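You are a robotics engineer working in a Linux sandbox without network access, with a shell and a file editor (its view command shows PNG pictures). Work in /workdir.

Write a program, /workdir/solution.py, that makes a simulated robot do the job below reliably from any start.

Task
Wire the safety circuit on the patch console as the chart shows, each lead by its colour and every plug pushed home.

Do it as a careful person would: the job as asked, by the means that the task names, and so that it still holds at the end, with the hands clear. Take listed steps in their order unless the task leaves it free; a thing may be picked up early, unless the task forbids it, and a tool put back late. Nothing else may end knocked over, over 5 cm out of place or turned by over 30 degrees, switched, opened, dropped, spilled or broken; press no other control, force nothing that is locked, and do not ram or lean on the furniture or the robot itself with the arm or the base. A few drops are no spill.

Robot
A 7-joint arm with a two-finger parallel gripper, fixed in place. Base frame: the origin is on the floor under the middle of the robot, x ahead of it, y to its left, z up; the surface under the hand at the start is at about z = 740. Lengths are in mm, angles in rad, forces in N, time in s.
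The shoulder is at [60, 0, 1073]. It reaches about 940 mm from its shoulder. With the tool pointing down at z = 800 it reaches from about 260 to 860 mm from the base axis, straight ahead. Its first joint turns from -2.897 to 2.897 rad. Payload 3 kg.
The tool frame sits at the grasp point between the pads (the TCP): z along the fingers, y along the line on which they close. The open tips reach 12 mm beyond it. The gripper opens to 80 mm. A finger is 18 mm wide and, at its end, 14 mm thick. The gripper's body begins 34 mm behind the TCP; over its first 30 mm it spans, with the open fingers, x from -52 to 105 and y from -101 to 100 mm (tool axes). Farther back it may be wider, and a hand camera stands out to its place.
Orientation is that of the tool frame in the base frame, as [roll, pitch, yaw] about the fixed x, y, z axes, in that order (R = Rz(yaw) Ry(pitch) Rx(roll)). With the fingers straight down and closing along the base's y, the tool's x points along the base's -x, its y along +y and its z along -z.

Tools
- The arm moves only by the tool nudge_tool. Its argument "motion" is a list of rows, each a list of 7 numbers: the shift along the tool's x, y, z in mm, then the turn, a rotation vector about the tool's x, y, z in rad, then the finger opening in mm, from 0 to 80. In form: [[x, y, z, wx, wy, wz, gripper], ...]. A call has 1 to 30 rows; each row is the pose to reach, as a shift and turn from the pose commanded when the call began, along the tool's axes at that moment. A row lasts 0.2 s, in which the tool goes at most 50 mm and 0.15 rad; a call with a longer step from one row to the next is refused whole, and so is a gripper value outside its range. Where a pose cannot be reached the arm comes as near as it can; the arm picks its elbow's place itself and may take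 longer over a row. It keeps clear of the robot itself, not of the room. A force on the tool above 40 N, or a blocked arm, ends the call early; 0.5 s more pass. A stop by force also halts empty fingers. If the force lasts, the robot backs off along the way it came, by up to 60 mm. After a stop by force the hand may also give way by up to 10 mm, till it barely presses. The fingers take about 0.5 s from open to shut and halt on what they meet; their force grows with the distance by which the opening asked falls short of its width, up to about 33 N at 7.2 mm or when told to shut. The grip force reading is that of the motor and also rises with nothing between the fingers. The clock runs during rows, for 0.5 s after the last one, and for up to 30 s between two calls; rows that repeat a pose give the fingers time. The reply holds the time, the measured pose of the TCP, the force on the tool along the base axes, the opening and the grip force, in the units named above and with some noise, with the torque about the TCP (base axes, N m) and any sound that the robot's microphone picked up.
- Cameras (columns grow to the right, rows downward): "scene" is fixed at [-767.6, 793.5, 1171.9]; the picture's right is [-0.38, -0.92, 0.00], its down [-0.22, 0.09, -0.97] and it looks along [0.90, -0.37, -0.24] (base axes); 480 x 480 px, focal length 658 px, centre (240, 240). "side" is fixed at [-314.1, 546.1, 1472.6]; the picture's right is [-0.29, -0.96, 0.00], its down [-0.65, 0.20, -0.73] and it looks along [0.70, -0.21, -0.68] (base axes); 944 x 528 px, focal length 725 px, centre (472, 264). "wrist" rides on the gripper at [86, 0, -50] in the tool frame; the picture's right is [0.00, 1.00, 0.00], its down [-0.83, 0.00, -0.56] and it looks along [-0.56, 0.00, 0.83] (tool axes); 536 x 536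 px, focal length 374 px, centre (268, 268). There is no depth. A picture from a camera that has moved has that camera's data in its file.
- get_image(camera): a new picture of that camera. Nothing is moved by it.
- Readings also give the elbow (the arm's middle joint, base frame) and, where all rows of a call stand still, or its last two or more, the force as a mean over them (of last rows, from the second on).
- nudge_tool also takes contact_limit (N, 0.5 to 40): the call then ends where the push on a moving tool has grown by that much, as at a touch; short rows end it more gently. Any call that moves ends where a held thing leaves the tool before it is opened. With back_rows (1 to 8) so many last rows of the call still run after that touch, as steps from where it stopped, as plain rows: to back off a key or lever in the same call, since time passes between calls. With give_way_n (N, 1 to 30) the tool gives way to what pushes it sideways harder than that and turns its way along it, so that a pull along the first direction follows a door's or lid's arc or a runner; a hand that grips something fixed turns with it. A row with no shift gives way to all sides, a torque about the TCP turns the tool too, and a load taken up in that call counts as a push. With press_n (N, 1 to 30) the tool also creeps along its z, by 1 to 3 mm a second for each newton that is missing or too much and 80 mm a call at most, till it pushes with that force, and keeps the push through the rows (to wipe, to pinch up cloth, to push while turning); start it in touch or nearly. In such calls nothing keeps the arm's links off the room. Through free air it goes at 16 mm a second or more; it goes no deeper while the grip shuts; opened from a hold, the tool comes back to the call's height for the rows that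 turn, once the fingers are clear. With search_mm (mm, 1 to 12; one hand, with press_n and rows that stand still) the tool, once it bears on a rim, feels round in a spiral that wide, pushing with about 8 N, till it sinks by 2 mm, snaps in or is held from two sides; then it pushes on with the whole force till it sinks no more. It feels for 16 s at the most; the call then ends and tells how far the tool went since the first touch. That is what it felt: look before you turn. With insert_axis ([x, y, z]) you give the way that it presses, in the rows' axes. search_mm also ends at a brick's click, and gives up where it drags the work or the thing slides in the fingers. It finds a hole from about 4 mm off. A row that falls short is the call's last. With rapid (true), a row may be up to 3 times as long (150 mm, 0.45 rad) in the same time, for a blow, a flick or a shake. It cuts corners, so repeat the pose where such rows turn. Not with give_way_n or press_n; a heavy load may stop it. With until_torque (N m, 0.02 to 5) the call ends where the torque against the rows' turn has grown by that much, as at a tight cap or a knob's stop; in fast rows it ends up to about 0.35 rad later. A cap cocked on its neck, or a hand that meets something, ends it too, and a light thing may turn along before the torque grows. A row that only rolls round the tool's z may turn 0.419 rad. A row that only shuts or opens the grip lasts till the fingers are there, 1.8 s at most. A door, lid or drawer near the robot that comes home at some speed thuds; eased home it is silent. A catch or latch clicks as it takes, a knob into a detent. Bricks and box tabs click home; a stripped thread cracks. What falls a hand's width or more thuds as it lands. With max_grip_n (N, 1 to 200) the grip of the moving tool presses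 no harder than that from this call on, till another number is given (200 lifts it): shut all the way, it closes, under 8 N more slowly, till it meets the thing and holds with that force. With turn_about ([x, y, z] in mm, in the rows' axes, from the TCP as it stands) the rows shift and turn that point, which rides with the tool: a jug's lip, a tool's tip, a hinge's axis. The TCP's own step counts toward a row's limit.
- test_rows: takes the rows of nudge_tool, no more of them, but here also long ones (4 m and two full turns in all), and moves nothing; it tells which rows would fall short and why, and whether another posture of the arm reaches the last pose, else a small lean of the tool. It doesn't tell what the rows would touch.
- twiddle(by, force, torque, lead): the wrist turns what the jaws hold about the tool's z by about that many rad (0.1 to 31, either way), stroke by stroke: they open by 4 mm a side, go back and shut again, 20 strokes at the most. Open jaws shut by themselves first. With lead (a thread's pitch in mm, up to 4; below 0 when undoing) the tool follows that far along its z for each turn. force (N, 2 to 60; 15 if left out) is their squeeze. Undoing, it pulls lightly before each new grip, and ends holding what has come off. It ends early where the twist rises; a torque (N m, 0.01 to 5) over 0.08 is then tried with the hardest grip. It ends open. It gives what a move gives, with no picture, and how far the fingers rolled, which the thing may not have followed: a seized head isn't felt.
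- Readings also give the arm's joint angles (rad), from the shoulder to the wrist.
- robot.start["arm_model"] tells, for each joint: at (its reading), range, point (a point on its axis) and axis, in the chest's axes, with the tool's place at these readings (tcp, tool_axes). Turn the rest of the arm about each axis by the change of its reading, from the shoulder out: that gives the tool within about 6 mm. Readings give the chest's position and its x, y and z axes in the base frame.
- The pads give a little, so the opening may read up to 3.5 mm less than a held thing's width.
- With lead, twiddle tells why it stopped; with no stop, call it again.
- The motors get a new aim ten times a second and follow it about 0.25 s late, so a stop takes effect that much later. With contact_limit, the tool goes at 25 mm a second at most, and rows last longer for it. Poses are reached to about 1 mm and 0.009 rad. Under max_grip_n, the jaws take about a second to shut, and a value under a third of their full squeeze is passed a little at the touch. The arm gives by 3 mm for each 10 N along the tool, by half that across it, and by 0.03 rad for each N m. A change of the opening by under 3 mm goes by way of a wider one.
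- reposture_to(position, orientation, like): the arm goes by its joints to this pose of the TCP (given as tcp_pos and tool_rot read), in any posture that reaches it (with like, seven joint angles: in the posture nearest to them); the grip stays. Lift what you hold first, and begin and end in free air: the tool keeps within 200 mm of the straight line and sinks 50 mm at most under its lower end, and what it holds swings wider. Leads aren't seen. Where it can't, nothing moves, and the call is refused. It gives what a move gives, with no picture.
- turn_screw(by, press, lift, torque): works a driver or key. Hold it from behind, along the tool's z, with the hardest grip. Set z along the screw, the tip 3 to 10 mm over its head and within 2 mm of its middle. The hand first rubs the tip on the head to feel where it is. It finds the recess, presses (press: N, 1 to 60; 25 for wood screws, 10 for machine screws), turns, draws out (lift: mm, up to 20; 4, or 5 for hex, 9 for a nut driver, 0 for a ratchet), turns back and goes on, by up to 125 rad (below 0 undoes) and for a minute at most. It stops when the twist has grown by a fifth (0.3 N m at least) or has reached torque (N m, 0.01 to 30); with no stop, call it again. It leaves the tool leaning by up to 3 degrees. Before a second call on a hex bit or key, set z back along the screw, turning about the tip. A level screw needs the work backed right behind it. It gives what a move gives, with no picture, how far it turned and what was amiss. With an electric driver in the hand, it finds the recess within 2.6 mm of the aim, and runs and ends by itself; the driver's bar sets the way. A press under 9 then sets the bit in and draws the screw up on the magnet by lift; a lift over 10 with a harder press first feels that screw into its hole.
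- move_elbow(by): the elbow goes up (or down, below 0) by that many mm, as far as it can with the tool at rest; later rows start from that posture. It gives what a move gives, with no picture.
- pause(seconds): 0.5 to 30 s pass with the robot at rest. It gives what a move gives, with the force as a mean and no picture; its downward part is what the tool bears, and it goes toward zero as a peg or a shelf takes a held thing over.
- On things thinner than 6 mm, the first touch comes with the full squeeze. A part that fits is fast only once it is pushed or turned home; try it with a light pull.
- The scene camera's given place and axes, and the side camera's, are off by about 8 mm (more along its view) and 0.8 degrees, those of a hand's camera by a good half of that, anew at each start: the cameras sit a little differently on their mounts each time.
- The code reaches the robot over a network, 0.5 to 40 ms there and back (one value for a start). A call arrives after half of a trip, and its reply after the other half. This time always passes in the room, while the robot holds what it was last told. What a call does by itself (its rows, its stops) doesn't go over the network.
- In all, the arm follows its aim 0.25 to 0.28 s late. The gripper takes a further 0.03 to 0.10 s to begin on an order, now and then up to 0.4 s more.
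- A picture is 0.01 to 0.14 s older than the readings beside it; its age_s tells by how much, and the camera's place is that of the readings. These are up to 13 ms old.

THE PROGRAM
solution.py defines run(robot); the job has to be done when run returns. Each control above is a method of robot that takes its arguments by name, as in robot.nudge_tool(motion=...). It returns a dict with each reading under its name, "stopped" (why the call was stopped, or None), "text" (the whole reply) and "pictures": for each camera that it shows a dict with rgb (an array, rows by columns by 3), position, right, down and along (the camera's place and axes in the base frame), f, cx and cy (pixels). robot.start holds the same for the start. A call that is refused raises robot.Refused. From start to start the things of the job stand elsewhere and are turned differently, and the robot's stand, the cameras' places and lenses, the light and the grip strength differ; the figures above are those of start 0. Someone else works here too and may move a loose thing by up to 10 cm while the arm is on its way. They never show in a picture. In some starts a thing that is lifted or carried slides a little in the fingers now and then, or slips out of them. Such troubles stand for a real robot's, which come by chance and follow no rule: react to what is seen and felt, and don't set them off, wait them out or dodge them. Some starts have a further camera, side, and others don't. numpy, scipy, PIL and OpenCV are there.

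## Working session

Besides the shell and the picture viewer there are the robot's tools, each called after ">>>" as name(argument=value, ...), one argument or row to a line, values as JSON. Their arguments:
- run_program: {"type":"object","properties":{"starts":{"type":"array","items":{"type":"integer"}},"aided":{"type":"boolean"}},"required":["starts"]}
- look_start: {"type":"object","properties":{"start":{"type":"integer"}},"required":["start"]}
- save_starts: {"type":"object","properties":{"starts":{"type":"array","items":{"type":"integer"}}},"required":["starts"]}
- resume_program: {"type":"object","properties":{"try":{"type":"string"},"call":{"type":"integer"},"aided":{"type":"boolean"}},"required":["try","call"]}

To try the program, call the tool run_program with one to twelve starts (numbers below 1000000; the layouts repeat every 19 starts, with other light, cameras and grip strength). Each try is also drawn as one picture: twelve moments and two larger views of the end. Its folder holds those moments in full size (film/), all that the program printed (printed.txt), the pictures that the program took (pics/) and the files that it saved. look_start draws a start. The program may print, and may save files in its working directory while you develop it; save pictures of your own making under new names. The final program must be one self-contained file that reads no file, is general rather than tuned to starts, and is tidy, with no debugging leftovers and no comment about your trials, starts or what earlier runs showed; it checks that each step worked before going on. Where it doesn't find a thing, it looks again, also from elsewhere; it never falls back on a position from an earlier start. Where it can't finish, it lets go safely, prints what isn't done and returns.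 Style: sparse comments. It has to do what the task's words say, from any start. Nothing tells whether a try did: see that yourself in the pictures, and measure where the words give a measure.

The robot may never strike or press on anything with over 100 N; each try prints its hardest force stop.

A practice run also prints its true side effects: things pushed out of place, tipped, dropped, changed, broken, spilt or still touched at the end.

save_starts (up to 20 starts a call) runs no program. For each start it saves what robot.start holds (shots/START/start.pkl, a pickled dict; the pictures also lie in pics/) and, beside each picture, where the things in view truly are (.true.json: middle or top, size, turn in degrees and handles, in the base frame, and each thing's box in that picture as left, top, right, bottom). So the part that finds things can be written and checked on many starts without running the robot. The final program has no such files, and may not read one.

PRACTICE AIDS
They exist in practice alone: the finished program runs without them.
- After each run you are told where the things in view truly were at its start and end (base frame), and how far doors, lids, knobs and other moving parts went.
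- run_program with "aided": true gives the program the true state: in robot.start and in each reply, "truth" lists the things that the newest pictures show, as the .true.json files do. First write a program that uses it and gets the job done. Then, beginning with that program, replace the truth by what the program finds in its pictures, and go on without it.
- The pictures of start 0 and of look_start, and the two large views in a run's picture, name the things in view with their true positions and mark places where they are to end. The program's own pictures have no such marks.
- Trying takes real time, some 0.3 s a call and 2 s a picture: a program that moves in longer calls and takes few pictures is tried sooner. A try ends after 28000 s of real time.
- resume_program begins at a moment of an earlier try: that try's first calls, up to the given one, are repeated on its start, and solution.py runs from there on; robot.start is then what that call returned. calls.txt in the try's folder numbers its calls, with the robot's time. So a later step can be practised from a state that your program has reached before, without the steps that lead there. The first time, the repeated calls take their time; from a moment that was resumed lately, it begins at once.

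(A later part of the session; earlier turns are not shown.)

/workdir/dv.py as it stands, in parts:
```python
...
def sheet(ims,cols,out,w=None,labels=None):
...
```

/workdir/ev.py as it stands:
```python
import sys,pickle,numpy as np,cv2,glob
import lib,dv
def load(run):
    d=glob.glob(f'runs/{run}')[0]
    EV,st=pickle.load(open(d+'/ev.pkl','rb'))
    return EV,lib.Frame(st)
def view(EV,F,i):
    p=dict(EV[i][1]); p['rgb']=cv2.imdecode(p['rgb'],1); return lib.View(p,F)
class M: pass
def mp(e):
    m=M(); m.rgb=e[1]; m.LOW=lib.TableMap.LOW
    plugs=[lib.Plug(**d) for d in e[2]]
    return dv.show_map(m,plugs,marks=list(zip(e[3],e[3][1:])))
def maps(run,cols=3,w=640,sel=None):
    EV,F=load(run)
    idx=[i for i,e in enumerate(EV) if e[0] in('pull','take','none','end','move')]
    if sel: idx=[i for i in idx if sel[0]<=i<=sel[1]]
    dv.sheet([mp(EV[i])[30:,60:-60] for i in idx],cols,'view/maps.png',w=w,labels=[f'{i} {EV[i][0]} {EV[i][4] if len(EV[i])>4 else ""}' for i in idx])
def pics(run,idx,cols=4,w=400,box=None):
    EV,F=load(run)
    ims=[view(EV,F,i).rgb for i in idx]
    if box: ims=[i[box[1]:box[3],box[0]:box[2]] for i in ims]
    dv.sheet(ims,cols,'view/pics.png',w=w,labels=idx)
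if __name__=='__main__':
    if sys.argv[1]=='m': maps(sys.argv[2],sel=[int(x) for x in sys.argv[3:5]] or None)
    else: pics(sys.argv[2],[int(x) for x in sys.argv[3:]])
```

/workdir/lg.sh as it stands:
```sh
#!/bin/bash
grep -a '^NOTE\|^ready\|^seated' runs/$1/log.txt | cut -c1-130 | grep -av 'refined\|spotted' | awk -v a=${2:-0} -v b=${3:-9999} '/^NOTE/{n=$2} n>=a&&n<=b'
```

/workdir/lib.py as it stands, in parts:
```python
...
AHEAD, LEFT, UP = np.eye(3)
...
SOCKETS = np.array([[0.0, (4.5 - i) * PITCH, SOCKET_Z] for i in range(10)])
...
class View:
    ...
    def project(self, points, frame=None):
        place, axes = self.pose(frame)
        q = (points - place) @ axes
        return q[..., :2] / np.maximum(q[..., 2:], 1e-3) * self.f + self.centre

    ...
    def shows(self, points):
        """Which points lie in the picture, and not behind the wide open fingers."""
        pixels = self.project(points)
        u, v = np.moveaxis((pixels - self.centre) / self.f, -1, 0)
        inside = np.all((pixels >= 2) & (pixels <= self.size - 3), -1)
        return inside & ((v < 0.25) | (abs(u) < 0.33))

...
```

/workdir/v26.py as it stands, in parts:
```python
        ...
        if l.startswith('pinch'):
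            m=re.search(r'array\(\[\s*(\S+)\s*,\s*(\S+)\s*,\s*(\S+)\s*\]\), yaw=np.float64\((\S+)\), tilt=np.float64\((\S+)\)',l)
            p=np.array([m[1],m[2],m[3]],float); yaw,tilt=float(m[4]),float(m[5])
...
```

View /workdir/view/pics.png

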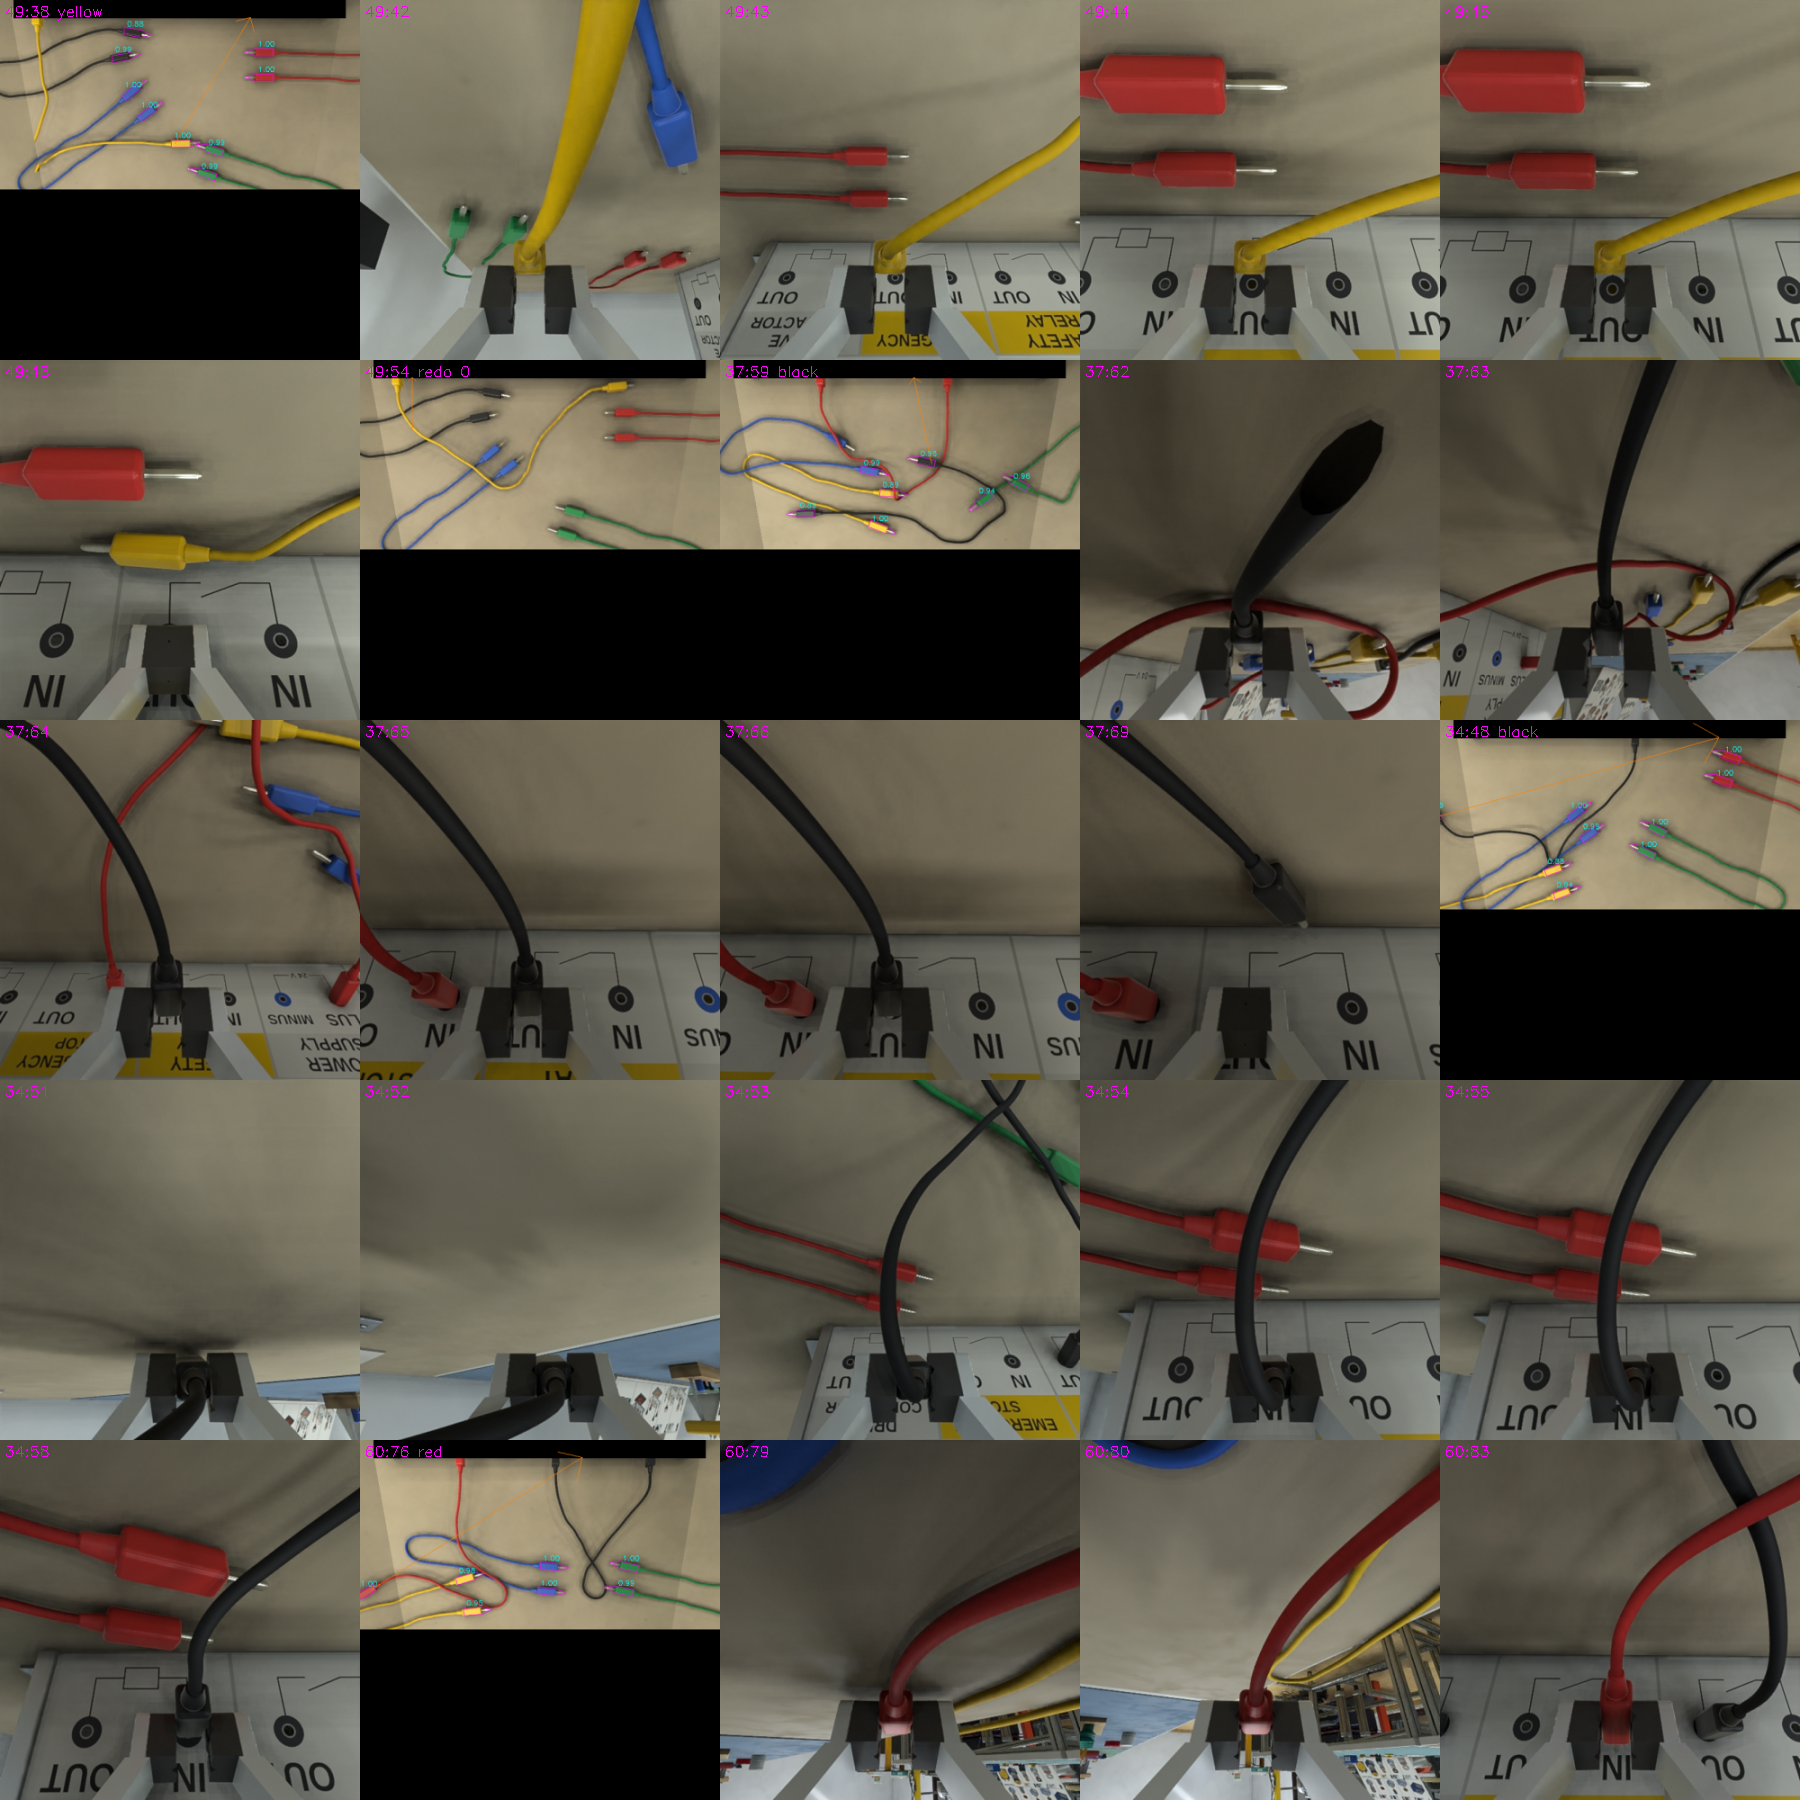

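>>> run_program(
  starts=[28,66,85,199,200,203,204,206,209,207,201,208],
)

```text
start 28: the program ran to its end; ended at 1131 s after 510 calls; force stops 0; side effects: none; picture: runs/021_start28/film.png
truly, at the start (base frame, mm): red lead middle [619.0, 204.0, 743.0]; red plug middle [552.0, 334.0, 746.0], turned 111.0 degrees; red plug middle [591.0, 347.0, 746.0], turned 112.0 degrees; yellow lead middle [236.0, 397.0, 749.0]; yellow plug middle [309.0, 267.0, 746.0], turned -158.0 degrees; yellow plug middle [335.0, 297.0, 746.0], turned 8.0 degrees; green lead middle [515.0, 68.0, 743.0]; green plug middle [431.0, 188.0, 746.0], turned 96.0 degrees; green plug middle [469.0, 207.0, 746.0], turned 94.0 degrees; black lead middle [329.0, 404.0, 745.0]; black plug middle [457.0, 342.0, 746.0], turned -105.0 degrees; black plug middle [477.0, 384.0, 746.0], turned -166.0 degrees; blue lead middle [298.0, 402.0, 744.0]; blue plug middle [388.0, 291.0, 746.0], turned 56.0 degrees; blue plug middle [420.0, 316.0, 746.0], turned -36.0 degrees
truly, at the end (base frame, mm): red lead middle [405.0, 384.0, 756.0]; red plug middle [420.0, 526.0, 782.0], turned -45.0 degrees; red plug middle [556.0, 391.0, 782.0], turned -176.0 degrees; yellow lead middle [405.0, 415.0, 773.0]; yellow plug middle [590.0, 357.0, 782.0], turned 75.0 degrees; yellow plug middle [352.0, 594.0, 782.0], turned -133.0 degrees; green lead middle [349.0, 428.0, 763.0]; green plug middle [488.0, 459.0, 782.0], turned 159.0 degrees; green plug middle [386.0, 560.0, 782.0], turned -43.0 degrees; black lead middle [495.0, 287.0, 763.0]; black plug middle [522.0, 425.0, 782.0], turned -50.0 degrees; black plug middle [624.0, 323.0, 782.0], turned 135.0 degrees; blue lead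 middle [476.0, 314.0, 772.0]; blue plug middle [658.0, 289.0, 782.0], turned 133.0 degrees; blue plug middle [454.0, 493.0, 782.0], turned 136.0 degrees; wiring chart middle [734.0, 586.0, 908.0], turned -50.0 degrees
blue lead: the cable is too near the console; trying again
17 steps

start 66: the program ran to its end; ended at 1080 s after 513 calls; force stops 0; side effects: none; picture: runs/021_start66/film.png
truly, at the start (base frame, mm): red lead middle [619.0, 204.0, 743.0]; red plug middle [552.0, 334.0, 746.0], turned 111.0 degrees; red plug middle [591.0, 347.0, 746.0], turned 112.0 degrees; yellow lead middle [236.0, 397.0, 749.0]; yellow plug middle [309.0, 267.0, 746.0], turned -158.0 degrees; yellow plug middle [336.0, 297.0, 746.0], turned 8.0 degrees; green lead middle [515.0, 68.0, 743.0]; green plug middle [432.0, 188.0, 746.0], turned 96.0 degrees; green plug middle [469.0, 207.0, 746.0], turned 94.0 degrees; black lead middle [329.0, 404.0, 745.0]; black plug middle [457.0, 341.0, 746.0], turned -105.0 degrees; black plug middle [477.0, 384.0, 746.0], turned -166.0 degrees; blue lead middle [298.0, 402.0, 744.0]; blue plug middle [388.0, 291.0, 746.0], turned 56.0 degrees; blue plug middle [420.0, 316.0, 746.0], turned -36.0 degrees
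truly, at the end (base frame, mm): red lead middle [405.0, 379.0, 757.0]; red plug middle [420.0, 526.0, 782.0], turned -45.0 degrees; red plug middle [556.0, 391.0, 782.0], turned -128.0 degrees; yellow lead middle [406.0, 402.0, 769.0]; yellow plug middle [590.0, 357.0, 782.0], turned 48.0 degrees; yellow plug middle [353.0, 594.0, 782.0], turned -24.0 degrees; green lead middle [349.0, 427.0, 765.0]; green plug middle [488.0, 459.0, 782.0], turned 140.0 degrees; green plug middle [386.0, 560.0, 782.0], turned 135.0 degrees; black lead middle [464.0, 288.0, 759.0]; black plug middle [624.0, 323.0, 782.0], turned 172.0 degrees; black plug middle [522.0, 425.0, 782.0], turned -68.0 degrees; blue lead middle [477.0, 313.0, 767.0]; blue plug middle [454.0, 492.0, 782.0], turned -59.0 degrees; blue plug middle [658.0, 289.0, 782.0], turned -48.0 degrees; wiring chart middle [734.0, 586.0, 908.0], turned -50.0 degrees
yellow lead: the cable was missed; trying again
yellow lead: the plug is covered; trying again
17 steps

start 85: the program ran to its end; ended at 1261 s after 614 calls; force stops 0; side effects: none; picture: runs/021_start85/film.png
truly, at the start (base frame, mm): red lead middle [619.0, 204.0, 743.0]; red plug middle [552.0, 334.0, 746.0], turned 111.0 degrees; red plug middle [591.0, 347.0, 746.0], turned 112.0 degrees; yellow lead middle [236.0, 397.0, 749.0]; yellow plug middle [309.0, 267.0, 746.0], turned -158.0 degrees; yellow plug middle [336.0, 297.0, 746.0], turned 8.0 degrees; green lead middle [515.0, 68.0, 743.0]; green plug middle [432.0, 188.0, 746.0], turned 96.0 degrees; green plug middle [469.0, 207.0, 746.0], turned 94.0 degrees; black lead middle [329.0, 404.0, 745.0]; black plug middle [457.0, 341.0, 746.0], turned -105.0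 degrees; black plug middle [477.0, 384.0, 746.0], turned -166.0 degrees; blue lead middle [298.0, 402.0, 744.0]; blue plug middle [388.0, 291.0, 746.0], turned 56.0 degrees; blue plug middle [420.0, 316.0, 746.0], turned -36.0 degrees
truly, at the end (base frame, mm): red lead middle [404.0, 374.0, 760.0]; red plug middle [420.0, 526.0, 782.0], turned 138.0 degrees; red plug middle [556.0, 391.0, 782.0], turned -101.0 degrees; yellow lead middle [400.0, 395.0, 775.0]; yellow plug middle [590.0, 357.0, 782.0], turned 125.0 degrees; yellow plug middle [352.0, 594.0, 782.0], turned 135.0 degrees; green lead middle [366.0, 417.0, 764.0]; green plug middle [488.0, 459.0, 782.0], turned -65.0 degrees; green plug middle [386.0, 560.0, 782.0], turned 137.0 degrees; black lead middle [467.0, 304.0, 769.0]; black plug middle [622.0, 321.0, 782.0], turned 138.0 degrees; black plug middle [522.0, 424.0, 782.0], turned 140.0 degrees; blue lead middle [481.0, 301.0, 784.0]; blue plug middle [658.0, 289.0, 782.0], turned -60.0 degrees; blue plug middle [454.0, 492.0, 782.0], turned -47.0 degrees; wiring chart middle [734.0, 586.0, 908.0], turned -50.0 degrees
red lead: the plug has slipped out; trying again
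black lead: the plug has slipped out; trying again
black lead: the lead is caught; trying again
blue lead: the plug isn't square in the fingers; trying again
20 steps

start 199: the program ran to its end; ended at 1405 s after 663 calls; force stops 0; side effects: none; picture: runs/021_start199/film.png
truly, at the start (base frame, mm): red lead middle [619.0, 204.0, 743.0]; red plug middle [552.0, 334.0, 746.0], turned 111.0 degrees; red plug middle [591.0, 347.0, 746.0], turned 112.0 degrees; yellow lead middle [236.0, 397.0, 749.0]; yellow plug middle [309.0, 267.0, 746.0], turned -158.0 degrees; yellow plug middle [336.0, 297.0, 746.0], turned 8.0 degrees; green lead middle [515.0, 68.0, 743.0]; green plug middle [432.0, 188.0, 746.0], turned 96.0 degrees; green plug middle [469.0, 207.0, 746.0], turned 94.0 degrees; black lead middle [329.0, 404.0, 745.0]; black plug middle [457.0, 341.0, 746.0], turned -105.0 degrees; black plug middle [477.0, 384.0, 746.0], turned -166.0 degrees; blue lead middle [298.0, 402.0, 744.0]; blue plug middle [388.0, 291.0, 746.0], turned 56.0 degrees; blue plug middle [420.0, 316.0, 746.0], turned -36.0 degrees
truly, at the end (base frame, mm): red lead middle [404.0, 375.0, 756.0]; red plug middle [420.0, 526.0, 782.0], turned 143.0 degrees; red plug middle [556.0, 390.0, 782.0], turned 150.0 degrees; yellow lead middle [426.0, 412.0, 773.0]; yellow plug middle [590.0, 357.0, 782.0], turned 139.0 degrees; yellow plug middle [353.0, 594.0, 782.0], turned -13.0 degrees; green lead middle [367.0, 418.0, 764.0]; green plug middle [488.0, 459.0, 782.0], turned 157.0 degrees; green plug middle [386.0, 560.0, 782.0], turned 136.0 degrees; black lead middle [473.0, 301.0, 762.0]; black plug middle [624.0, 323.0, 782.0], turned -174.0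 degrees; black plug middle [522.0, 424.0, 782.0], turned -74.0 degrees; blue lead middle [540.0, 314.0, 772.0]; blue plug middle [454.0, 492.0, 782.0], turned -45.0 degrees; blue plug middle [658.0, 289.0, 782.0], turned -99.0 degrees; wiring chart middle [734.0, 586.0, 908.0], turned -50.0 degrees
blue lead: the cable was missed; trying again
yellow lead: the lead is caught; trying again
yellow lead: the lead is caught; trying again
blue lead: the plug isn't square in the fingers; trying again
blue lead: the plug isn't square in the fingers; trying again
23 steps

start 200: the program ran to its end; ended at 1267 s after 592 calls; force stops 0; side effects: none; picture: runs/021_start200/film.png
truly, at the start (base frame, mm): red lead middle [643.0, 332.0, 743.0]; red plug middle [522.0, 384.0, 746.0], turned -176.0 degrees; red plug middle [529.0, 425.0, 746.0], turned 164.0 degrees; yellow lead middle [206.0, 516.0, 743.0]; yellow plug middle [289.0, 395.0, 746.0], turned 142.0 degrees; yellow plug middle [320.0, 424.0, 746.0], turned 144.0 degrees; green lead middle [515.0, 201.0, 743.0]; green plug middle [392.0, 279.0, 746.0], turned 134.0 degrees; green plug middle [420.0, 311.0, 746.0], turned 127.0 degrees; black lead middle [350.0, 641.0, 744.0]; black plug middle [438.0, 533.0, 746.0], turned -20.0 degrees; black plug middle [457.0, 537.0, 746.0], turned 103.0 degrees; blue lead middle [344.0, 575.0, 743.0]; blue plug middle [371.0, 431.0, 746.0], turned 86.0 degrees; blue plug middle [410.0, 446.0, 746.0], turned 89.0 degrees
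truly, at the end (base frame, mm): red lead middle [404.0, 470.0, 761.0]; red plug middle [420.0, 597.0, 782.0], turned -45.0 degrees; red plug middle [556.0, 461.0, 782.0], turned 136.0 degrees; yellow lead middle [402.0, 480.0, 766.0]; yellow plug middle [353.0, 665.0, 782.0], turned 154.0 degrees; yellow plug middle [590.0, 427.0, 782.0], turned -139.0 degrees; green lead middle [349.0, 487.0, 762.0]; green plug middle [386.0, 631.0, 782.0], turned 140.0 degrees; green plug middle [488.0, 529.0, 782.0], turned -102.0 degrees; black lead middle [481.0, 381.0, 761.0]; black plug middle [624.0, 393.0, 782.0], turned 167.0 degrees; black plug middle [522.0, 495.0, 782.0], turned 121.0 degrees; blue lead middle [479.0, 388.0, 766.0]; blue plug middle [454.0, 563.0, 782.0], turned 156.0 degrees; blue plug middle [658.0, 360.0, 782.0], turned -66.0 degrees; wiring chart middle [581.0, 745.0, 908.0], turned -49.0 degrees
red lead: the plug didn't snap home; trying again
black lead: the plug has slipped out; trying again
18 steps

start 203: the program ran to its end; ended at 1081 s after 484 calls; force stops 0; side effects: none; picture: runs/021_start203/film.png
truly, at the start (base frame, mm): red lead middle [680.0, 376.0, 743.0]; red plug middle [562.0, 463.0, 746.0], turned 138.0 degrees; red plug middle [592.0, 493.0, 746.0], turned 138.0 degrees; yellow lead middle [364.0, 552.0, 743.0]; yellow plug middle [451.0, 434.0, 746.0], turned 171.0 degrees; yellow plug middle [481.0, 463.0, 746.0], turned 165.0 degrees; green lead middle [440.0, 271.0, 742.0]; green plug middle [353.0, 388.0, 746.0], turned 63.0 degrees; green plug middle [390.0, 408.0, 746.0], turned 67.0 degrees; black lead middle [353.0, 671.0, 743.0]; black plug middle [453.0, 564.0, 746.0],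 turned 135.0 degrees; black plug middle [479.0, 596.0, 746.0], turned 129.0 degrees; blue lead middle [270.0, 599.0, 743.0]; blue plug middle [376.0, 493.0, 746.0], turned 154.0 degrees; blue plug middle [397.0, 535.0, 746.0], turned -84.0 degrees
truly, at the end (base frame, mm): red lead middle [440.0, 481.0, 757.0]; red plug middle [456.0, 632.0, 782.0], turned -45.0 degrees; red plug middle [591.0, 497.0, 782.0], turned -79.0 degrees; yellow lead middle [442.0, 509.0, 768.0]; yellow plug middle [388.0, 700.0, 782.0], turned -45.0 degrees; yellow plug middle [625.0, 463.0, 782.0], turned -117.0 degrees; green lead middle [384.0, 509.0, 766.0]; green plug middle [422.0, 666.0, 782.0], turned -45.0 degrees; green plug middle [524.0, 565.0, 782.0], turned -41.0 degrees; black lead middle [515.0, 391.0, 757.0]; black plug middle [558.0, 531.0, 782.0], turned 144.0 degrees; black plug middle [659.0, 429.0, 782.0], turned 146.0 degrees; blue lead middle [523.0, 437.0, 769.0]; blue plug middle [490.0, 598.0, 782.0], turned -9.0 degrees; blue plug middle [693.0, 395.0, 782.0], turned 149.0 degrees; wiring chart middle [707.0, 698.0, 908.0], turned -35.0 degrees
15 steps

start 204: the program ran to its end; ended at 1274 s after 608 calls; force stops 1, the hardest at 40 N; side effects: none; picture: runs/021_start204/film.png
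truly, at the start (base frame, mm): red lead middle [470.0, 212.0, 743.0]; red plug middle [373.0, 318.0, 746.0], turned 121.0 degrees; red plug middle [407.0, 342.0, 746.0], turned 130.0 degrees; yellow lead middle [133.0, 400.0, 743.0]; yellow plug middle [208.0, 274.0, 746.0], turned 139.0 degrees; yellow plug middle [241.0, 301.0, 746.0], turned 135.0 degrees; green lead middle [542.0, 98.0, 743.0]; green plug middle [417.0, 174.0, 746.0], turned 136.0 degrees; green plug middle [443.0, 206.0, 746.0], turned 130.0 degrees; black lead middle [241.0, 503.0, 743.0]; black plug middle [326.0, 384.0, 746.0], turned 128.0 degrees; black plug middle [356.0, 413.0, 746.0], turned 121.0 degrees; blue lead middle [155.0, 464.0, 743.0]; blue plug middle [246.0, 349.0, 746.0], turned 127.0 degrees; blue plug middle [275.0, 380.0, 746.0], turned 126.0 degrees; wiring chart middle [663.0, 527.0, 908.0], turned -39.0 degrees
truly, at the end (base frame, mm): red lead middle [314.0, 336.0, 760.0]; red plug middle [314.0, 491.0, 782.0], turned 150.0 degrees; red plug middle [450.0, 355.0, 782.0], turned -65.0 degrees; yellow lead middle [286.0, 369.0, 764.0]; yellow plug middle [484.0, 321.0, 782.0], turned -162.0 degrees; yellow plug middle [246.0, 559.0, 782.0], turned 140.0 degrees; green lead middle [240.0, 383.0, 758.0]; green plug middle [382.0, 423.0, 782.0], turned 127.0 degrees; green plug middle [280.0, 525.0, 782.0], turned -46.0 degrees; black lead middle [391.0, 233.0, 766.0]; black plug middle [416.0, 389.0, 782.0], turned -33.0 degrees; black plug middle [518.0, 287.0, 782.0], turned -46.0 degrees; blue lead middle [415.0, 303.0, 777.0]; blue plug middle [348.0, 457.0, 782.0], turned -46.0 degrees; blue plug middle [552.0, 253.0, 782.0], turned 137.0 degrees; wiring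 chart middle [663.0, 527.0, 908.0], turned -39.0 degrees
blue lead: the cable has slipped out; trying again
blue lead: the way is blocked; trying again
yellow lead: the plug stood out of its socket; trying again
19 steps

start 206: the program ran to its end; ended at 1094 s after 502 calls; force stops 0; side effects: none; picture: runs/021_start206/film.png
truly, at the start (base frame, mm): red lead middle [610.0, 248.0, 743.0]; red plug middle [524.0, 366.0, 746.0], turned 120.0 degrees; red plug middle [561.0, 386.0, 746.0], turned 121.0 degrees; yellow lead middle [343.0, 492.0, 744.0]; yellow plug middle [478.0, 445.0, 746.0], turned 167.0 degrees; yellow plug middle [491.0, 485.0, 746.0], turned -166.0 degrees; green lead middle [474.0, 235.0, 742.0]; green plug middle [383.0, 349.0, 746.0], turned 66.0 degrees; green plug middle [419.0, 370.0, 746.0], turned 70.0 degrees; black lead middle [364.0, 698.0, 743.0]; black plug middle [435.0, 570.0, 746.0], turned 121.0 degrees; black plug middle [469.0, 595.0, 746.0], turned 114.0 degrees; blue lead middle [241.0, 512.0, 743.0]; blue plug middle [382.0, 471.0, 746.0], turned 171.0 degrees; blue plug middle [388.0, 513.0, 746.0], turned 170.0 degrees
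truly, at the end (base frame, mm): red lead middle [439.0, 479.0, 758.0]; red plug middle [591.0, 497.0, 782.0], turned 104.0 degrees; red plug middle [456.0, 632.0, 782.0], turned -51.0 degrees; yellow lead middle [434.0, 508.0, 754.0]; yellow plug middle [625.0, 463.0, 782.0], turned 145.0 degrees; yellow plug middle [388.0, 700.0, 782.0], turned 135.0 degrees; green lead middle [384.0, 509.0, 765.0]; green plug middle [422.0, 666.0, 782.0], turned -45.0 degrees; green plug middle [523.0, 564.0, 782.0], turned -4.0 degrees; black lead middle [515.0, 392.0, 759.0]; black plug middle [659.0, 429.0, 782.0], turned 107.0 degrees; black plug middle [557.0, 530.0, 782.0], turned 135.0 degrees; blue lead middle [523.0, 431.0, 760.0]; blue plug middle [693.0, 395.0, 782.0], turned -45.0 degrees; blue plug middle [490.0, 598.0, 782.0], turned -11.0 degrees; wiring chart middle [803.0, 632.0, 908.0], turned -60.0 degrees
16 steps

start 209: the program ran to its end; ended at 1027 s after 490 calls; force stops 0; side effects: none; picture: runs/021_start209/film.png
truly, at the start (base frame, mm): red lead middle [548.0, 226.0, 743.0]; red plug middle [423.0, 293.0, 746.0], turned 150.0 degrees; red plug middle [444.0, 330.0, 746.0], turned 150.0 degrees; yellow lead middle [81.0, 339.0, 742.0]; yellow plug middle [198.0, 251.0, 746.0], turned -134.0 degrees; yellow plug middle [219.0, 288.0, 746.0], turned -145.0 degrees; green lead middle [456.0, 168.0, 743.0]; green plug middle [310.0, 170.0, 746.0], turned 166.0 degrees; green plug middle [316.0, 211.0, 746.0], turned 160.0 degrees; black lead middle [232.0, 490.0, 743.0]; black plug middle [338.0, 390.0, 746.0], turned 139.0 degrees; black plug middle [363.0, 424.0, 746.0], turned 132.0 degrees; blue lead middle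 [145.0, 469.0, 743.0]; blue plug middle [234.0, 353.0, 746.0], turned 123.0 degrees; blue plug middle [263.0, 384.0, 746.0], turned 125.0 degrees
truly, at the end (base frame, mm): red lead middle [287.0, 332.0, 753.0]; red plug middle [314.0, 491.0, 782.0], turned 124.0 degrees; red plug middle [450.0, 355.0, 782.0], turned -32.0 degrees; yellow lead middle [299.0, 369.0, 770.0]; yellow plug middle [484.0, 321.0, 782.0], turned 159.0 degrees; yellow plug middle [246.0, 559.0, 782.0], turned -9.0 degrees; green lead middle [239.0, 371.0, 759.0]; green plug middle [280.0, 525.0, 782.0], turned -36.0 degrees; green plug middle [382.0, 423.0, 782.0], turned -16.0 degrees; black lead middle [385.0, 240.0, 758.0]; black plug middle [416.0, 389.0, 782.0], turned -38.0 degrees; black plug middle [518.0, 287.0, 782.0], turned -73.0 degrees; blue lead middle [376.0, 278.0, 767.0]; blue plug middle [552.0, 253.0, 782.0], turned 123.0 degrees; blue plug middle [348.0, 457.0, 782.0], turned 67.0 degrees; wiring chart middle [575.0, 618.0, 908.0], turned -50.0 degrees
15 steps

start 207: the program ran to its end; ended at 1113 s after 509 calls; force stops 0; side effects: none; picture: runs/021_start207/film.png
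truly, at the start (base frame, mm): red lead middle [583.0, 282.0, 743.0]; red plug middle [467.0, 371.0, 746.0], turned 137.0 degrees; red plug middle [497.0, 400.0, 746.0], turned 137.0 degrees; yellow lead middle [167.0, 543.0, 744.0]; yellow plug middle [248.0, 414.0, 746.0], turned 166.0 degrees; yellow plug middle [271.0, 453.0, 746.0], turned 152.0 degrees; green lead middle [404.0, 222.0, 742.0]; green plug middle [318.0, 341.0, 746.0], turned 27.0 degrees; green plug middle [355.0, 360.0, 746.0], turned 47.0 degrees; black lead middle [262.0, 698.0, 743.0]; black plug middle [366.0, 594.0, 746.0], turned 137.0 degrees; black plug middle [391.0, 628.0, 746.0], turned 131.0 degrees; blue lead middle [285.0, 545.0, 744.0]; blue plug middle [416.0, 480.0, 746.0], turned 96.0 degrees; blue plug middle [429.0, 520.0, 746.0], turned 100.0 degrees
truly, at the end (base frame, mm): red lead middle [367.0, 482.0, 758.0]; red plug middle [385.0, 633.0, 782.0], turned -45.0 degrees; red plug middle [521.0, 497.0, 782.0], turned -54.0 degrees; yellow lead middle [365.0, 501.0, 769.0]; yellow plug middle [317.0, 700.0, 782.0], turned -48.0 degrees; yellow plug middle [554.0, 463.0, 782.0], turned -52.0 degrees; green lead middle [308.0, 531.0, 766.0]; green plug middle [453.0, 565.0, 782.0], turned 151.0 degrees; green plug middle [351.0, 666.0, 782.0], turned 130.0 degrees; black lead middle [444.0, 392.0, 756.0]; black plug middle [487.0, 531.0, 782.0], turned -45.0 degrees; black plug middle [588.0, 429.0, 782.0], turned -107.0 degrees; blue lead middle [450.0, 436.0, 773.0]; blue plug middle [622.0, 395.0, 782.0], turned 132.0 degrees; blue plug middle [419.0, 599.0, 782.0], turned 83.0 degrees; wiring chart middle [717.0, 652.0, 908.0], turned -43.0 degrees
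16 steps

start 201: the program ran to its end; ended at 1371 s after 615 calls; force stops 0; side effects: none; picture: runs/021_start201/film.png
truly, at the start (base frame, mm): red lead middle [499.0, -178.0, 743.0]; red plug middle [479.0, -34.0, 746.0], turned 92.0 degrees; red plug middle [521.0, -34.0, 746.0], turned 92.0 degrees; yellow lead middle [505.0, 192.0, 743.0]; yellow plug middle [444.0, 59.0, 746.0], turned 82.0 degrees; yellow plug middle [484.0, 47.0, 746.0], turned 84.0 degrees; green lead middle [293.0, -81.0, 742.0]; green plug middle [317.0, 63.0, 746.0], turned -17.0 degrees; green plug middle [357.0, 50.0, 746.0], turned 2.0 degrees; black lead middle [536.0, 329.0, 743.0]; black plug middle [513.0, 192.0, 746.0], turned 46.0 degrees; black plug middle [554.0, 181.0, 746.0], turned 79.0 degrees; blue lead middle [353.0, 288.0, 743.0]; blue plug middle [420.0, 158.0, 746.0], turned 112.0 degrees; blue plug middle [454.0, 182.0, 746.0], turned 115.0 degrees
truly, at the end (base frame, mm): red lead middle [452.0, 124.0, 760.0]; red plug middle [569.0, 33.0, 782.0], turned 101.0 degrees; red plug middle [569.0, 225.0, 782.0], turned -80.0 degrees; yellow lead middle [463.0, 157.0, 761.0]; yellow plug middle [569.0, -15.0, 782.0], turned -90.0 degrees; yellow plug middle [570.0, 321.0, 782.0], turned 168.0 degrees; green lead middle [439.0, 201.0, 764.0]; green plug middle [570.0, 273.0, 782.0], turned -107.0 degrees; green plug middle [569.0, 129.0, 782.0], turned 94.0 degrees; black lead middle [444.0, 11.0, 757.0]; black plug middle [569.0, -63.0, 782.0], turned -39.0 degrees; black plug middle [569.0, 81.0, 782.0], turned -84.0 degrees; blue lead middle [471.0, 33.0, 767.0]; blue plug middle [569.0, -111.0, 782.0], turned -90.0 degrees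; blue plug middle [569.0, 177.0, 782.0], turned -51.0 degrees; wiring chart middle [813.0, 201.0, 908.0], turned -76.0 degrees
green lead: the cable has slipped out; trying again
green lead: the cable was missed; trying again
20 steps

start 208: the program ran to its end; ended at 1298 s after 559 calls; force stops 0; side effects: none; picture: runs/021_start208/film.png
truly, at the start (base frame, mm): red lead middle [506.0, -105.0, 743.0]; red plug middle [477.0, 28.0, 746.0], turned 120.0 degrees; red plug middle [516.0, 43.0, 746.0], turned 108.0 degrees; yellow lead middle [398.0, 266.0, 743.0]; yellow plug middle [328.0, 138.0, 746.0], turned 77.0 degrees; yellow plug middle [368.0, 123.0, 746.0], turned 81.0 degrees; green lead middle [316.0, -107.0, 742.0]; green plug middle [358.0, 32.0, 746.0], turned 29.0 degrees; green plug middle [396.0, 15.0, 746.0], turned 30.0 degrees; black lead middle [513.0, 378.0, 743.0]; black plug middle [520.0, 234.0, 746.0], turned -76.0 degrees; black plug middle [559.0, 236.0, 746.0], turned 91.0 degrees; blue lead middle [465.0, 299.0, 745.0]; blue plug middle [422.0, 152.0, 746.0], turned 74.0 degrees; blue plug middle [463.0, 162.0, 746.0], turned 52.0 degrees; wiring chart middle [787.0, 30.0, 908.0], turned -92.0 degrees
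truly, at the end (base frame, mm): red lead middle [457.0, 115.0, 756.0]; red plug middle [569.0, 225.0, 782.0], turned -90.0 degrees; red plug middle [569.0, 33.0, 782.0], turned -105.0 degrees; yellow lead middle [477.0, 147.0, 762.0]; yellow plug middle [569.0, -15.0, 782.0], turned -25.0 degrees; yellow plug middle [569.0, 321.0, 782.0], turned 90.0 degrees; green lead middle [433.0, 202.0, 761.0]; green plug middle [569.0, 129.0, 782.0], turned -99.0 degrees; green plug middle [569.0, 273.0, 782.0], turned -74.0 degrees; black lead middle [439.0, 11.0, 759.0]; black plug middle [569.0, -63.0, 782.0], turned 35.0 degrees; black plug middle [569.0, 81.0, 782.0], turned -64.0 degrees; blue lead middle [477.0, 36.0, 775.0]; blue plug middle [569.0, -111.0, 782.0], turned -83.0 degrees; blue plug middle [569.0, 177.0, 782.0], turned -78.0 degrees; wiring chart middle [787.0, 30.0, 908.0], turned -92.0 degrees
17 steps
```

```bash
cd /workdir; ./lg.sh 021_start85 | grep -av '^ready' | cut -c1-80; grep -a '^seated' runs/021_*/log.txt | sed 's/np.float64//g; s/runs\/021_//; s/\/log.txt//; s/[()]//g'
```

```text
NOTE 11 move red
NOTE 20 take red
NOTE 28 pushed [-24.33   0.45  10.41] heard: snap
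NOTE 32 take red
NOTE 40 trouble the plug has slipped out
NOTE 44 take red
NOTE 52 pushed [-22.15   0.99  10.51] heard: snap
NOTE 56 move green
NOTE 65 take green
NOTE 73 pushed [-24.2    0.54  10.11] heard: snap
NOTE 77 take green
NOTE 85 pushed [-24.74   0.86   9.41] heard: snap
NOTE 89 move black
NOTE 98 take black
NOTE 106 pushed [-23.62   0.49   9.41] heard: snap
NOTE 110 take black
NOTE 118 trouble the plug has slipped out
NOTE 122 move black
NOTE 127 trouble the lead is caught
NOTE 131 take black
NOTE 139 search
NOTE 140 pushed [-24.94   0.6   12.71] heard: snap
NOTE 144 move yellow
NOTE 153 take yellow
NOTE 161 search
NOTE 162 pushed [-23.73   0.58  10.91] heard: snap
NOTE 166 take yellow
NOTE 174 pushed [-24.85   0.38  10.01] heard: snap
NOTE 178 move blue
NOTE 187 take blue
NOTE 195 pushed [-23.46   0.48  11.01] heard: snap
NOTE 199 take blue
NOTE 203 trouble the plug isn't square in the fingers
NOTE 207 move blue
NOTE 213 hooked
NOTE 218 take blue
NOTE 226 pushed [-25.35  -0.01  11.01] heard: snap
seated {0: np.float64(1.0), 1: np.float64(0.5), 2: np.float64(0.5), 3: np.float6
NOTE 232 end
start199:seated {0: 0.5, 1: 0.5, 2: 0.5, 3: 0.5, 4: 0.5, 5: -0.5, 6: 1.0, 7: 1.0, 8: -0.5, 9: 1.0}
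start200:seated {0: 0.5, 1: 0.5, 2: 0.5, 3: 0.0, 4: 1.0, 5: 0.0, 6: 1.0, 7: 1.0, 8: 0.0, 9: 1.0}
start201:seated {0: 1.0, 1: 0.5, 2: 1.0, 3: 1.0, 4: 1.0, 5: 0.0, 6: 1.0, 7: 1.0, 8: 0.0, 9: 0.5}
start203:seated {0: 1.0, 1: 0.5, 2: 0.0, 3: 0.0, 4: 0.5, 5: -0.5, 6: 1.0, 7: 0.5, 8: -0.5, 9: 0.5}
start204:seated {0: 0.5, 1: 0.0, 2: 0.5, 3: 0.0, 4: 0.5, 5: -0.5, 6: 0.5, 7: 4.0, 8: 0.0, 9: 1.0}
start204:seated {0: 0.5, 1: 0.5, 2: 0.5, 3: 0.5, 4: 1.0, 5: -0.5, 6: 1.0, 7: 1.0, 8: -0.5, 9: 1.0}
start206:seated {0: 1.5, 1: 0.5, 2: 0.5, 3: 0.5, 4: 1.0, 5: -0.5, 6: 1.0, 7: 1.0, 8: -0.5, 9: 1.0}
start207:seated {0: 1.0, 1: 0.5, 2: 0.5, 3: 0.5, 4: 0.5, 5: -0.5, 6: 0.5, 7: 0.5, 8: -0.5, 9: 0.5}
start208:seated {0: 1.0, 1: 1.0, 2: 1.0, 3: 0.5, 4: 1.0, 5: 0.0, 6: 1.0, 7: 0.5, 8: 0.0, 9: 1.0}
start209:seated {0: 1.0, 1: 0.5, 2: 0.0, 3: 0.5, 4: 0.5, 5: 0.0, 6: 1.0, 7: 0.5, 8: 0.0, 9: 1.0}
start28:seated {0: 1.0, 1: 0.5, 2: 0.5, 3: 0.5, 4: 1.0, 5: -1.0, 6: 0.5, 7: 0.0, 8: -0.5, 9: 0.5}
start66:seated {0: 0.5, 1: 0.5, 2: 0.5, 3: 0.0, 4: 0.5, 5: -0.5, 6: 0.5, 7: 0.5, 8: -0.5, 9: 0.5}
start85:seated {0: 1.0, 1: 0.5, 2: 0.5, 3: 0.0, 4: 0.5, 5: 0.0, 6: 1.5, 7: 1.0, 8: 0.0, 9: 1.0}
```

```bash
cd /workdir && grep -a -A60 'NOTE 218 ' runs/021_start85/log.txt | cut -c1-125 | tail -n 32; python - <<'EOF'
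import ev,dv,cv2
from lib import *
EV,F=ev.load('021_start85')
ims=[];lab=[]
pics=[i for i,e in enumerate(EV) if e[0]=='pic']
for i in pics[-12:]:
    v=ev.view(EV,F,i); ims.append(v.rgb); lab.append(i)
v=ev.view(EV,F,pics[-1]); v2=ev.view(EV,F,pics[-2])
for vv in (v,v2):
  for k in (5,8):
    u,w=vv.project(SOCKETS[k]-15*AHEAD).astype(int)
    if vv.shows(SOCKETS[k]): ims.append(cv2.resize(vv.rgb[max(0,w-50):w+50,max(0,u-50):u+50],(536,536),interpolation=cv2.INTER_CUBIC)); lab.append(f's{k}')
dv.sheet(ims,5,'view/pics.png',w=360,labels=lab)
EOF
```

```text
  . go t=1215.2 [-234.  -292.5   60.7] y=-41 t=25.0 e=[-0.3 -1.7 -1.3] 0.1 F=[-0.6  0.   0.4] w=11.5 q=[ 0.31  0.45 -0.15  2.
  pic 222
  . go t=1218.5 [-235.2 -293.   128.7] y=-40 t=0.0 e=[-1.2 -0.5 -1.3] 0.2 F=[ 0.1  0.8 -0.2] w=11.5 q=[ 0.13  0.21  0.02  2.4
  . go t=1222.1 [-230.4 -216.7  130.8] y=-0 t=0.1 e=[ 0.6 -0.7  0.8] 0.3 F=[ 0.2  0.1 -0.1] w=11.5 q=[ 0.14  0.13  0.15  2.52
  . go t=1227.5 [-110.8 -213.9  129.1] y=0 t=-0.0 e=[ 0.2  1.6 -0.9] 0.3 F=[0.  0.4 0.4] w=11.5 q=[ 0.23  0.37  0.17  2.15 -0
  pic 223
  . go t=1230.8 [ -50.7 -214.4   98.3] y=0 t=24.9 e=[0.3 1.1 0. ] 0.3 F=[-0.2 -0.1 -0.3] w=11.1 q=[ 0.06  0.55  0.36  2.19  0
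  . go t=1233.0 [ -50.6 -214.7   56. ] y=0 t=24.8 e=[ 0.4  0.8 -0.3] 0.1 F=[-0.1  0.  -0.1] w=11.1 q=[ 0.09  0.66  0.33  2.15
  pic 224
  . go t=1234.0 [ -47.8 -214.6   53.6] y=-0 t=25.3 e=[0.2 0.9 0.3] 0.4 F=[-0.8 -0.1 -0.2] w=11.1 q=[ 0.09  0.67  0.33  2.14  
  . go t=1234.9 [ -48.  -216.3   53.3] y=0 t=24.8 e=[ 0.  -0.8  0. ] 0.3 F=[ 0.5  0.4 -0.6] w=11.1 q=[ 0.09  0.67  0.32  2.14
  . go t=1235.9 [ -47.2 -216.4   53.6] y=-0 t=25.3 e=[ 0.8 -0.9  0.3] 0.4 F=[ 0.1 -0.1  0.3] w=11.1 q=[ 0.09  0.67  0.33  2.1
  . go t=1236.8 [ -48.5 -215.6   53.7] y=0 t=24.9 e=[-0.5 -0.1  0.4] 0.2 F=[0.4 0.2 1. ] w=11.1 q=[ 0.09  0.67  0.32  2.14  0
  pic 225
  . go t=1239.0 [ -37.1 -215.6   53. ] y=0 t=24.6 e=[-1.5 -0.  -0.7] 0.3 F=[-3.3 -0.7 -2.4] w=11.1 q=[ 0.12  0.68  0.3   2.1 
  . go t=1241.6 [ -25.3 -216.    53. ] y=0 t=24.4 e=[-9.3 -0.4  0. ] 0.2 F=[-2.1  0.3 -0.6] w=11.1 q=[ 0.14  0.7   0.29  2.06
NOTE 226 pushed [-25.35  -0.01  11.01] heard: snap
  . go t=1243.0 [ -25.4 -216.1   52.9] y=0 t=24.8 e=[-0.1 -0.1 -0.1] 0.5 F=[-0.4  0.1 -0.2] w=24.2 q=[ 0.13  0.7   0.3   2.06
  . go t=1244.1 [ -47.8 -216.6   78.2] y=0 t=25.1 e=[-0.4 -0.5  0.3] 0.4 F=[-0.4  1.2  0.2] w=24.2 q=[ 0.07  0.61  0.34  2.16
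  . go t=1251.5 [ -48.3 -214.2  251.1] y=0 t=-0.1 e=[-0.4  2.4  1.1] 0.4 F=[-0.8 -0.3 -1. ] w=24.2 q=[ 0.24  0.33  0.21  1.85
  . go t=1252.9 [-112.5 -220.2  289.8] y=-0 t=-20.0 e=[-0.5 -0.2 -0.2] 0.3 F=[-0.5 -1.1  0.3] w=79.8 q=[ 0.27  0.31  0.18  1.
  pic 227
  . go t=1255.1 [-112.     1.4  289.9] y=-0 t=-20.3 e=[-0.   1.4 -0.1] 0.5 F=[ 0.1  0.4 -0.2] w=79.8 q=[ 0.46  0.2   0.34  1.
  pic 228
  . go t=1257.0 [-111.7  221.8  288.2] y=0 t=-19.6 e=[ 0.3  1.8 -1.8] 0.5 F=[ 0.7 -0.  -0.1] w=79.8 q=[ 0.7   0.34  0.49  1.7
  pic 229
  . go t=1259.0 [-28.2 119.1 179. ] y=0 t=-20.0 e=[ 1.8 -0.9 -1. ] 0.3 F=[ 0.4 -0.1  0.2] w=79.8 q=[ 0.65  0.62  0.38  1.57 -
  pic 230
  . go t=1261.2 [ -30.4 -119.3  181.3] y=-0 t=-20.0 e=[-0.4  0.7  1.3] 0.1 F=[ 0.2 -0.2 -0.6] w=79.8 q=[ 0.39  0.6   0.26  1.
  pic 231
seated {0: np.float64(1.0), 1: np.float64(0.5), 2: np.float64(0.5), 3: np.float64(0.0), 4: np.float64(0.5), 5: np.float64(0.0
NOTE 232 end
```

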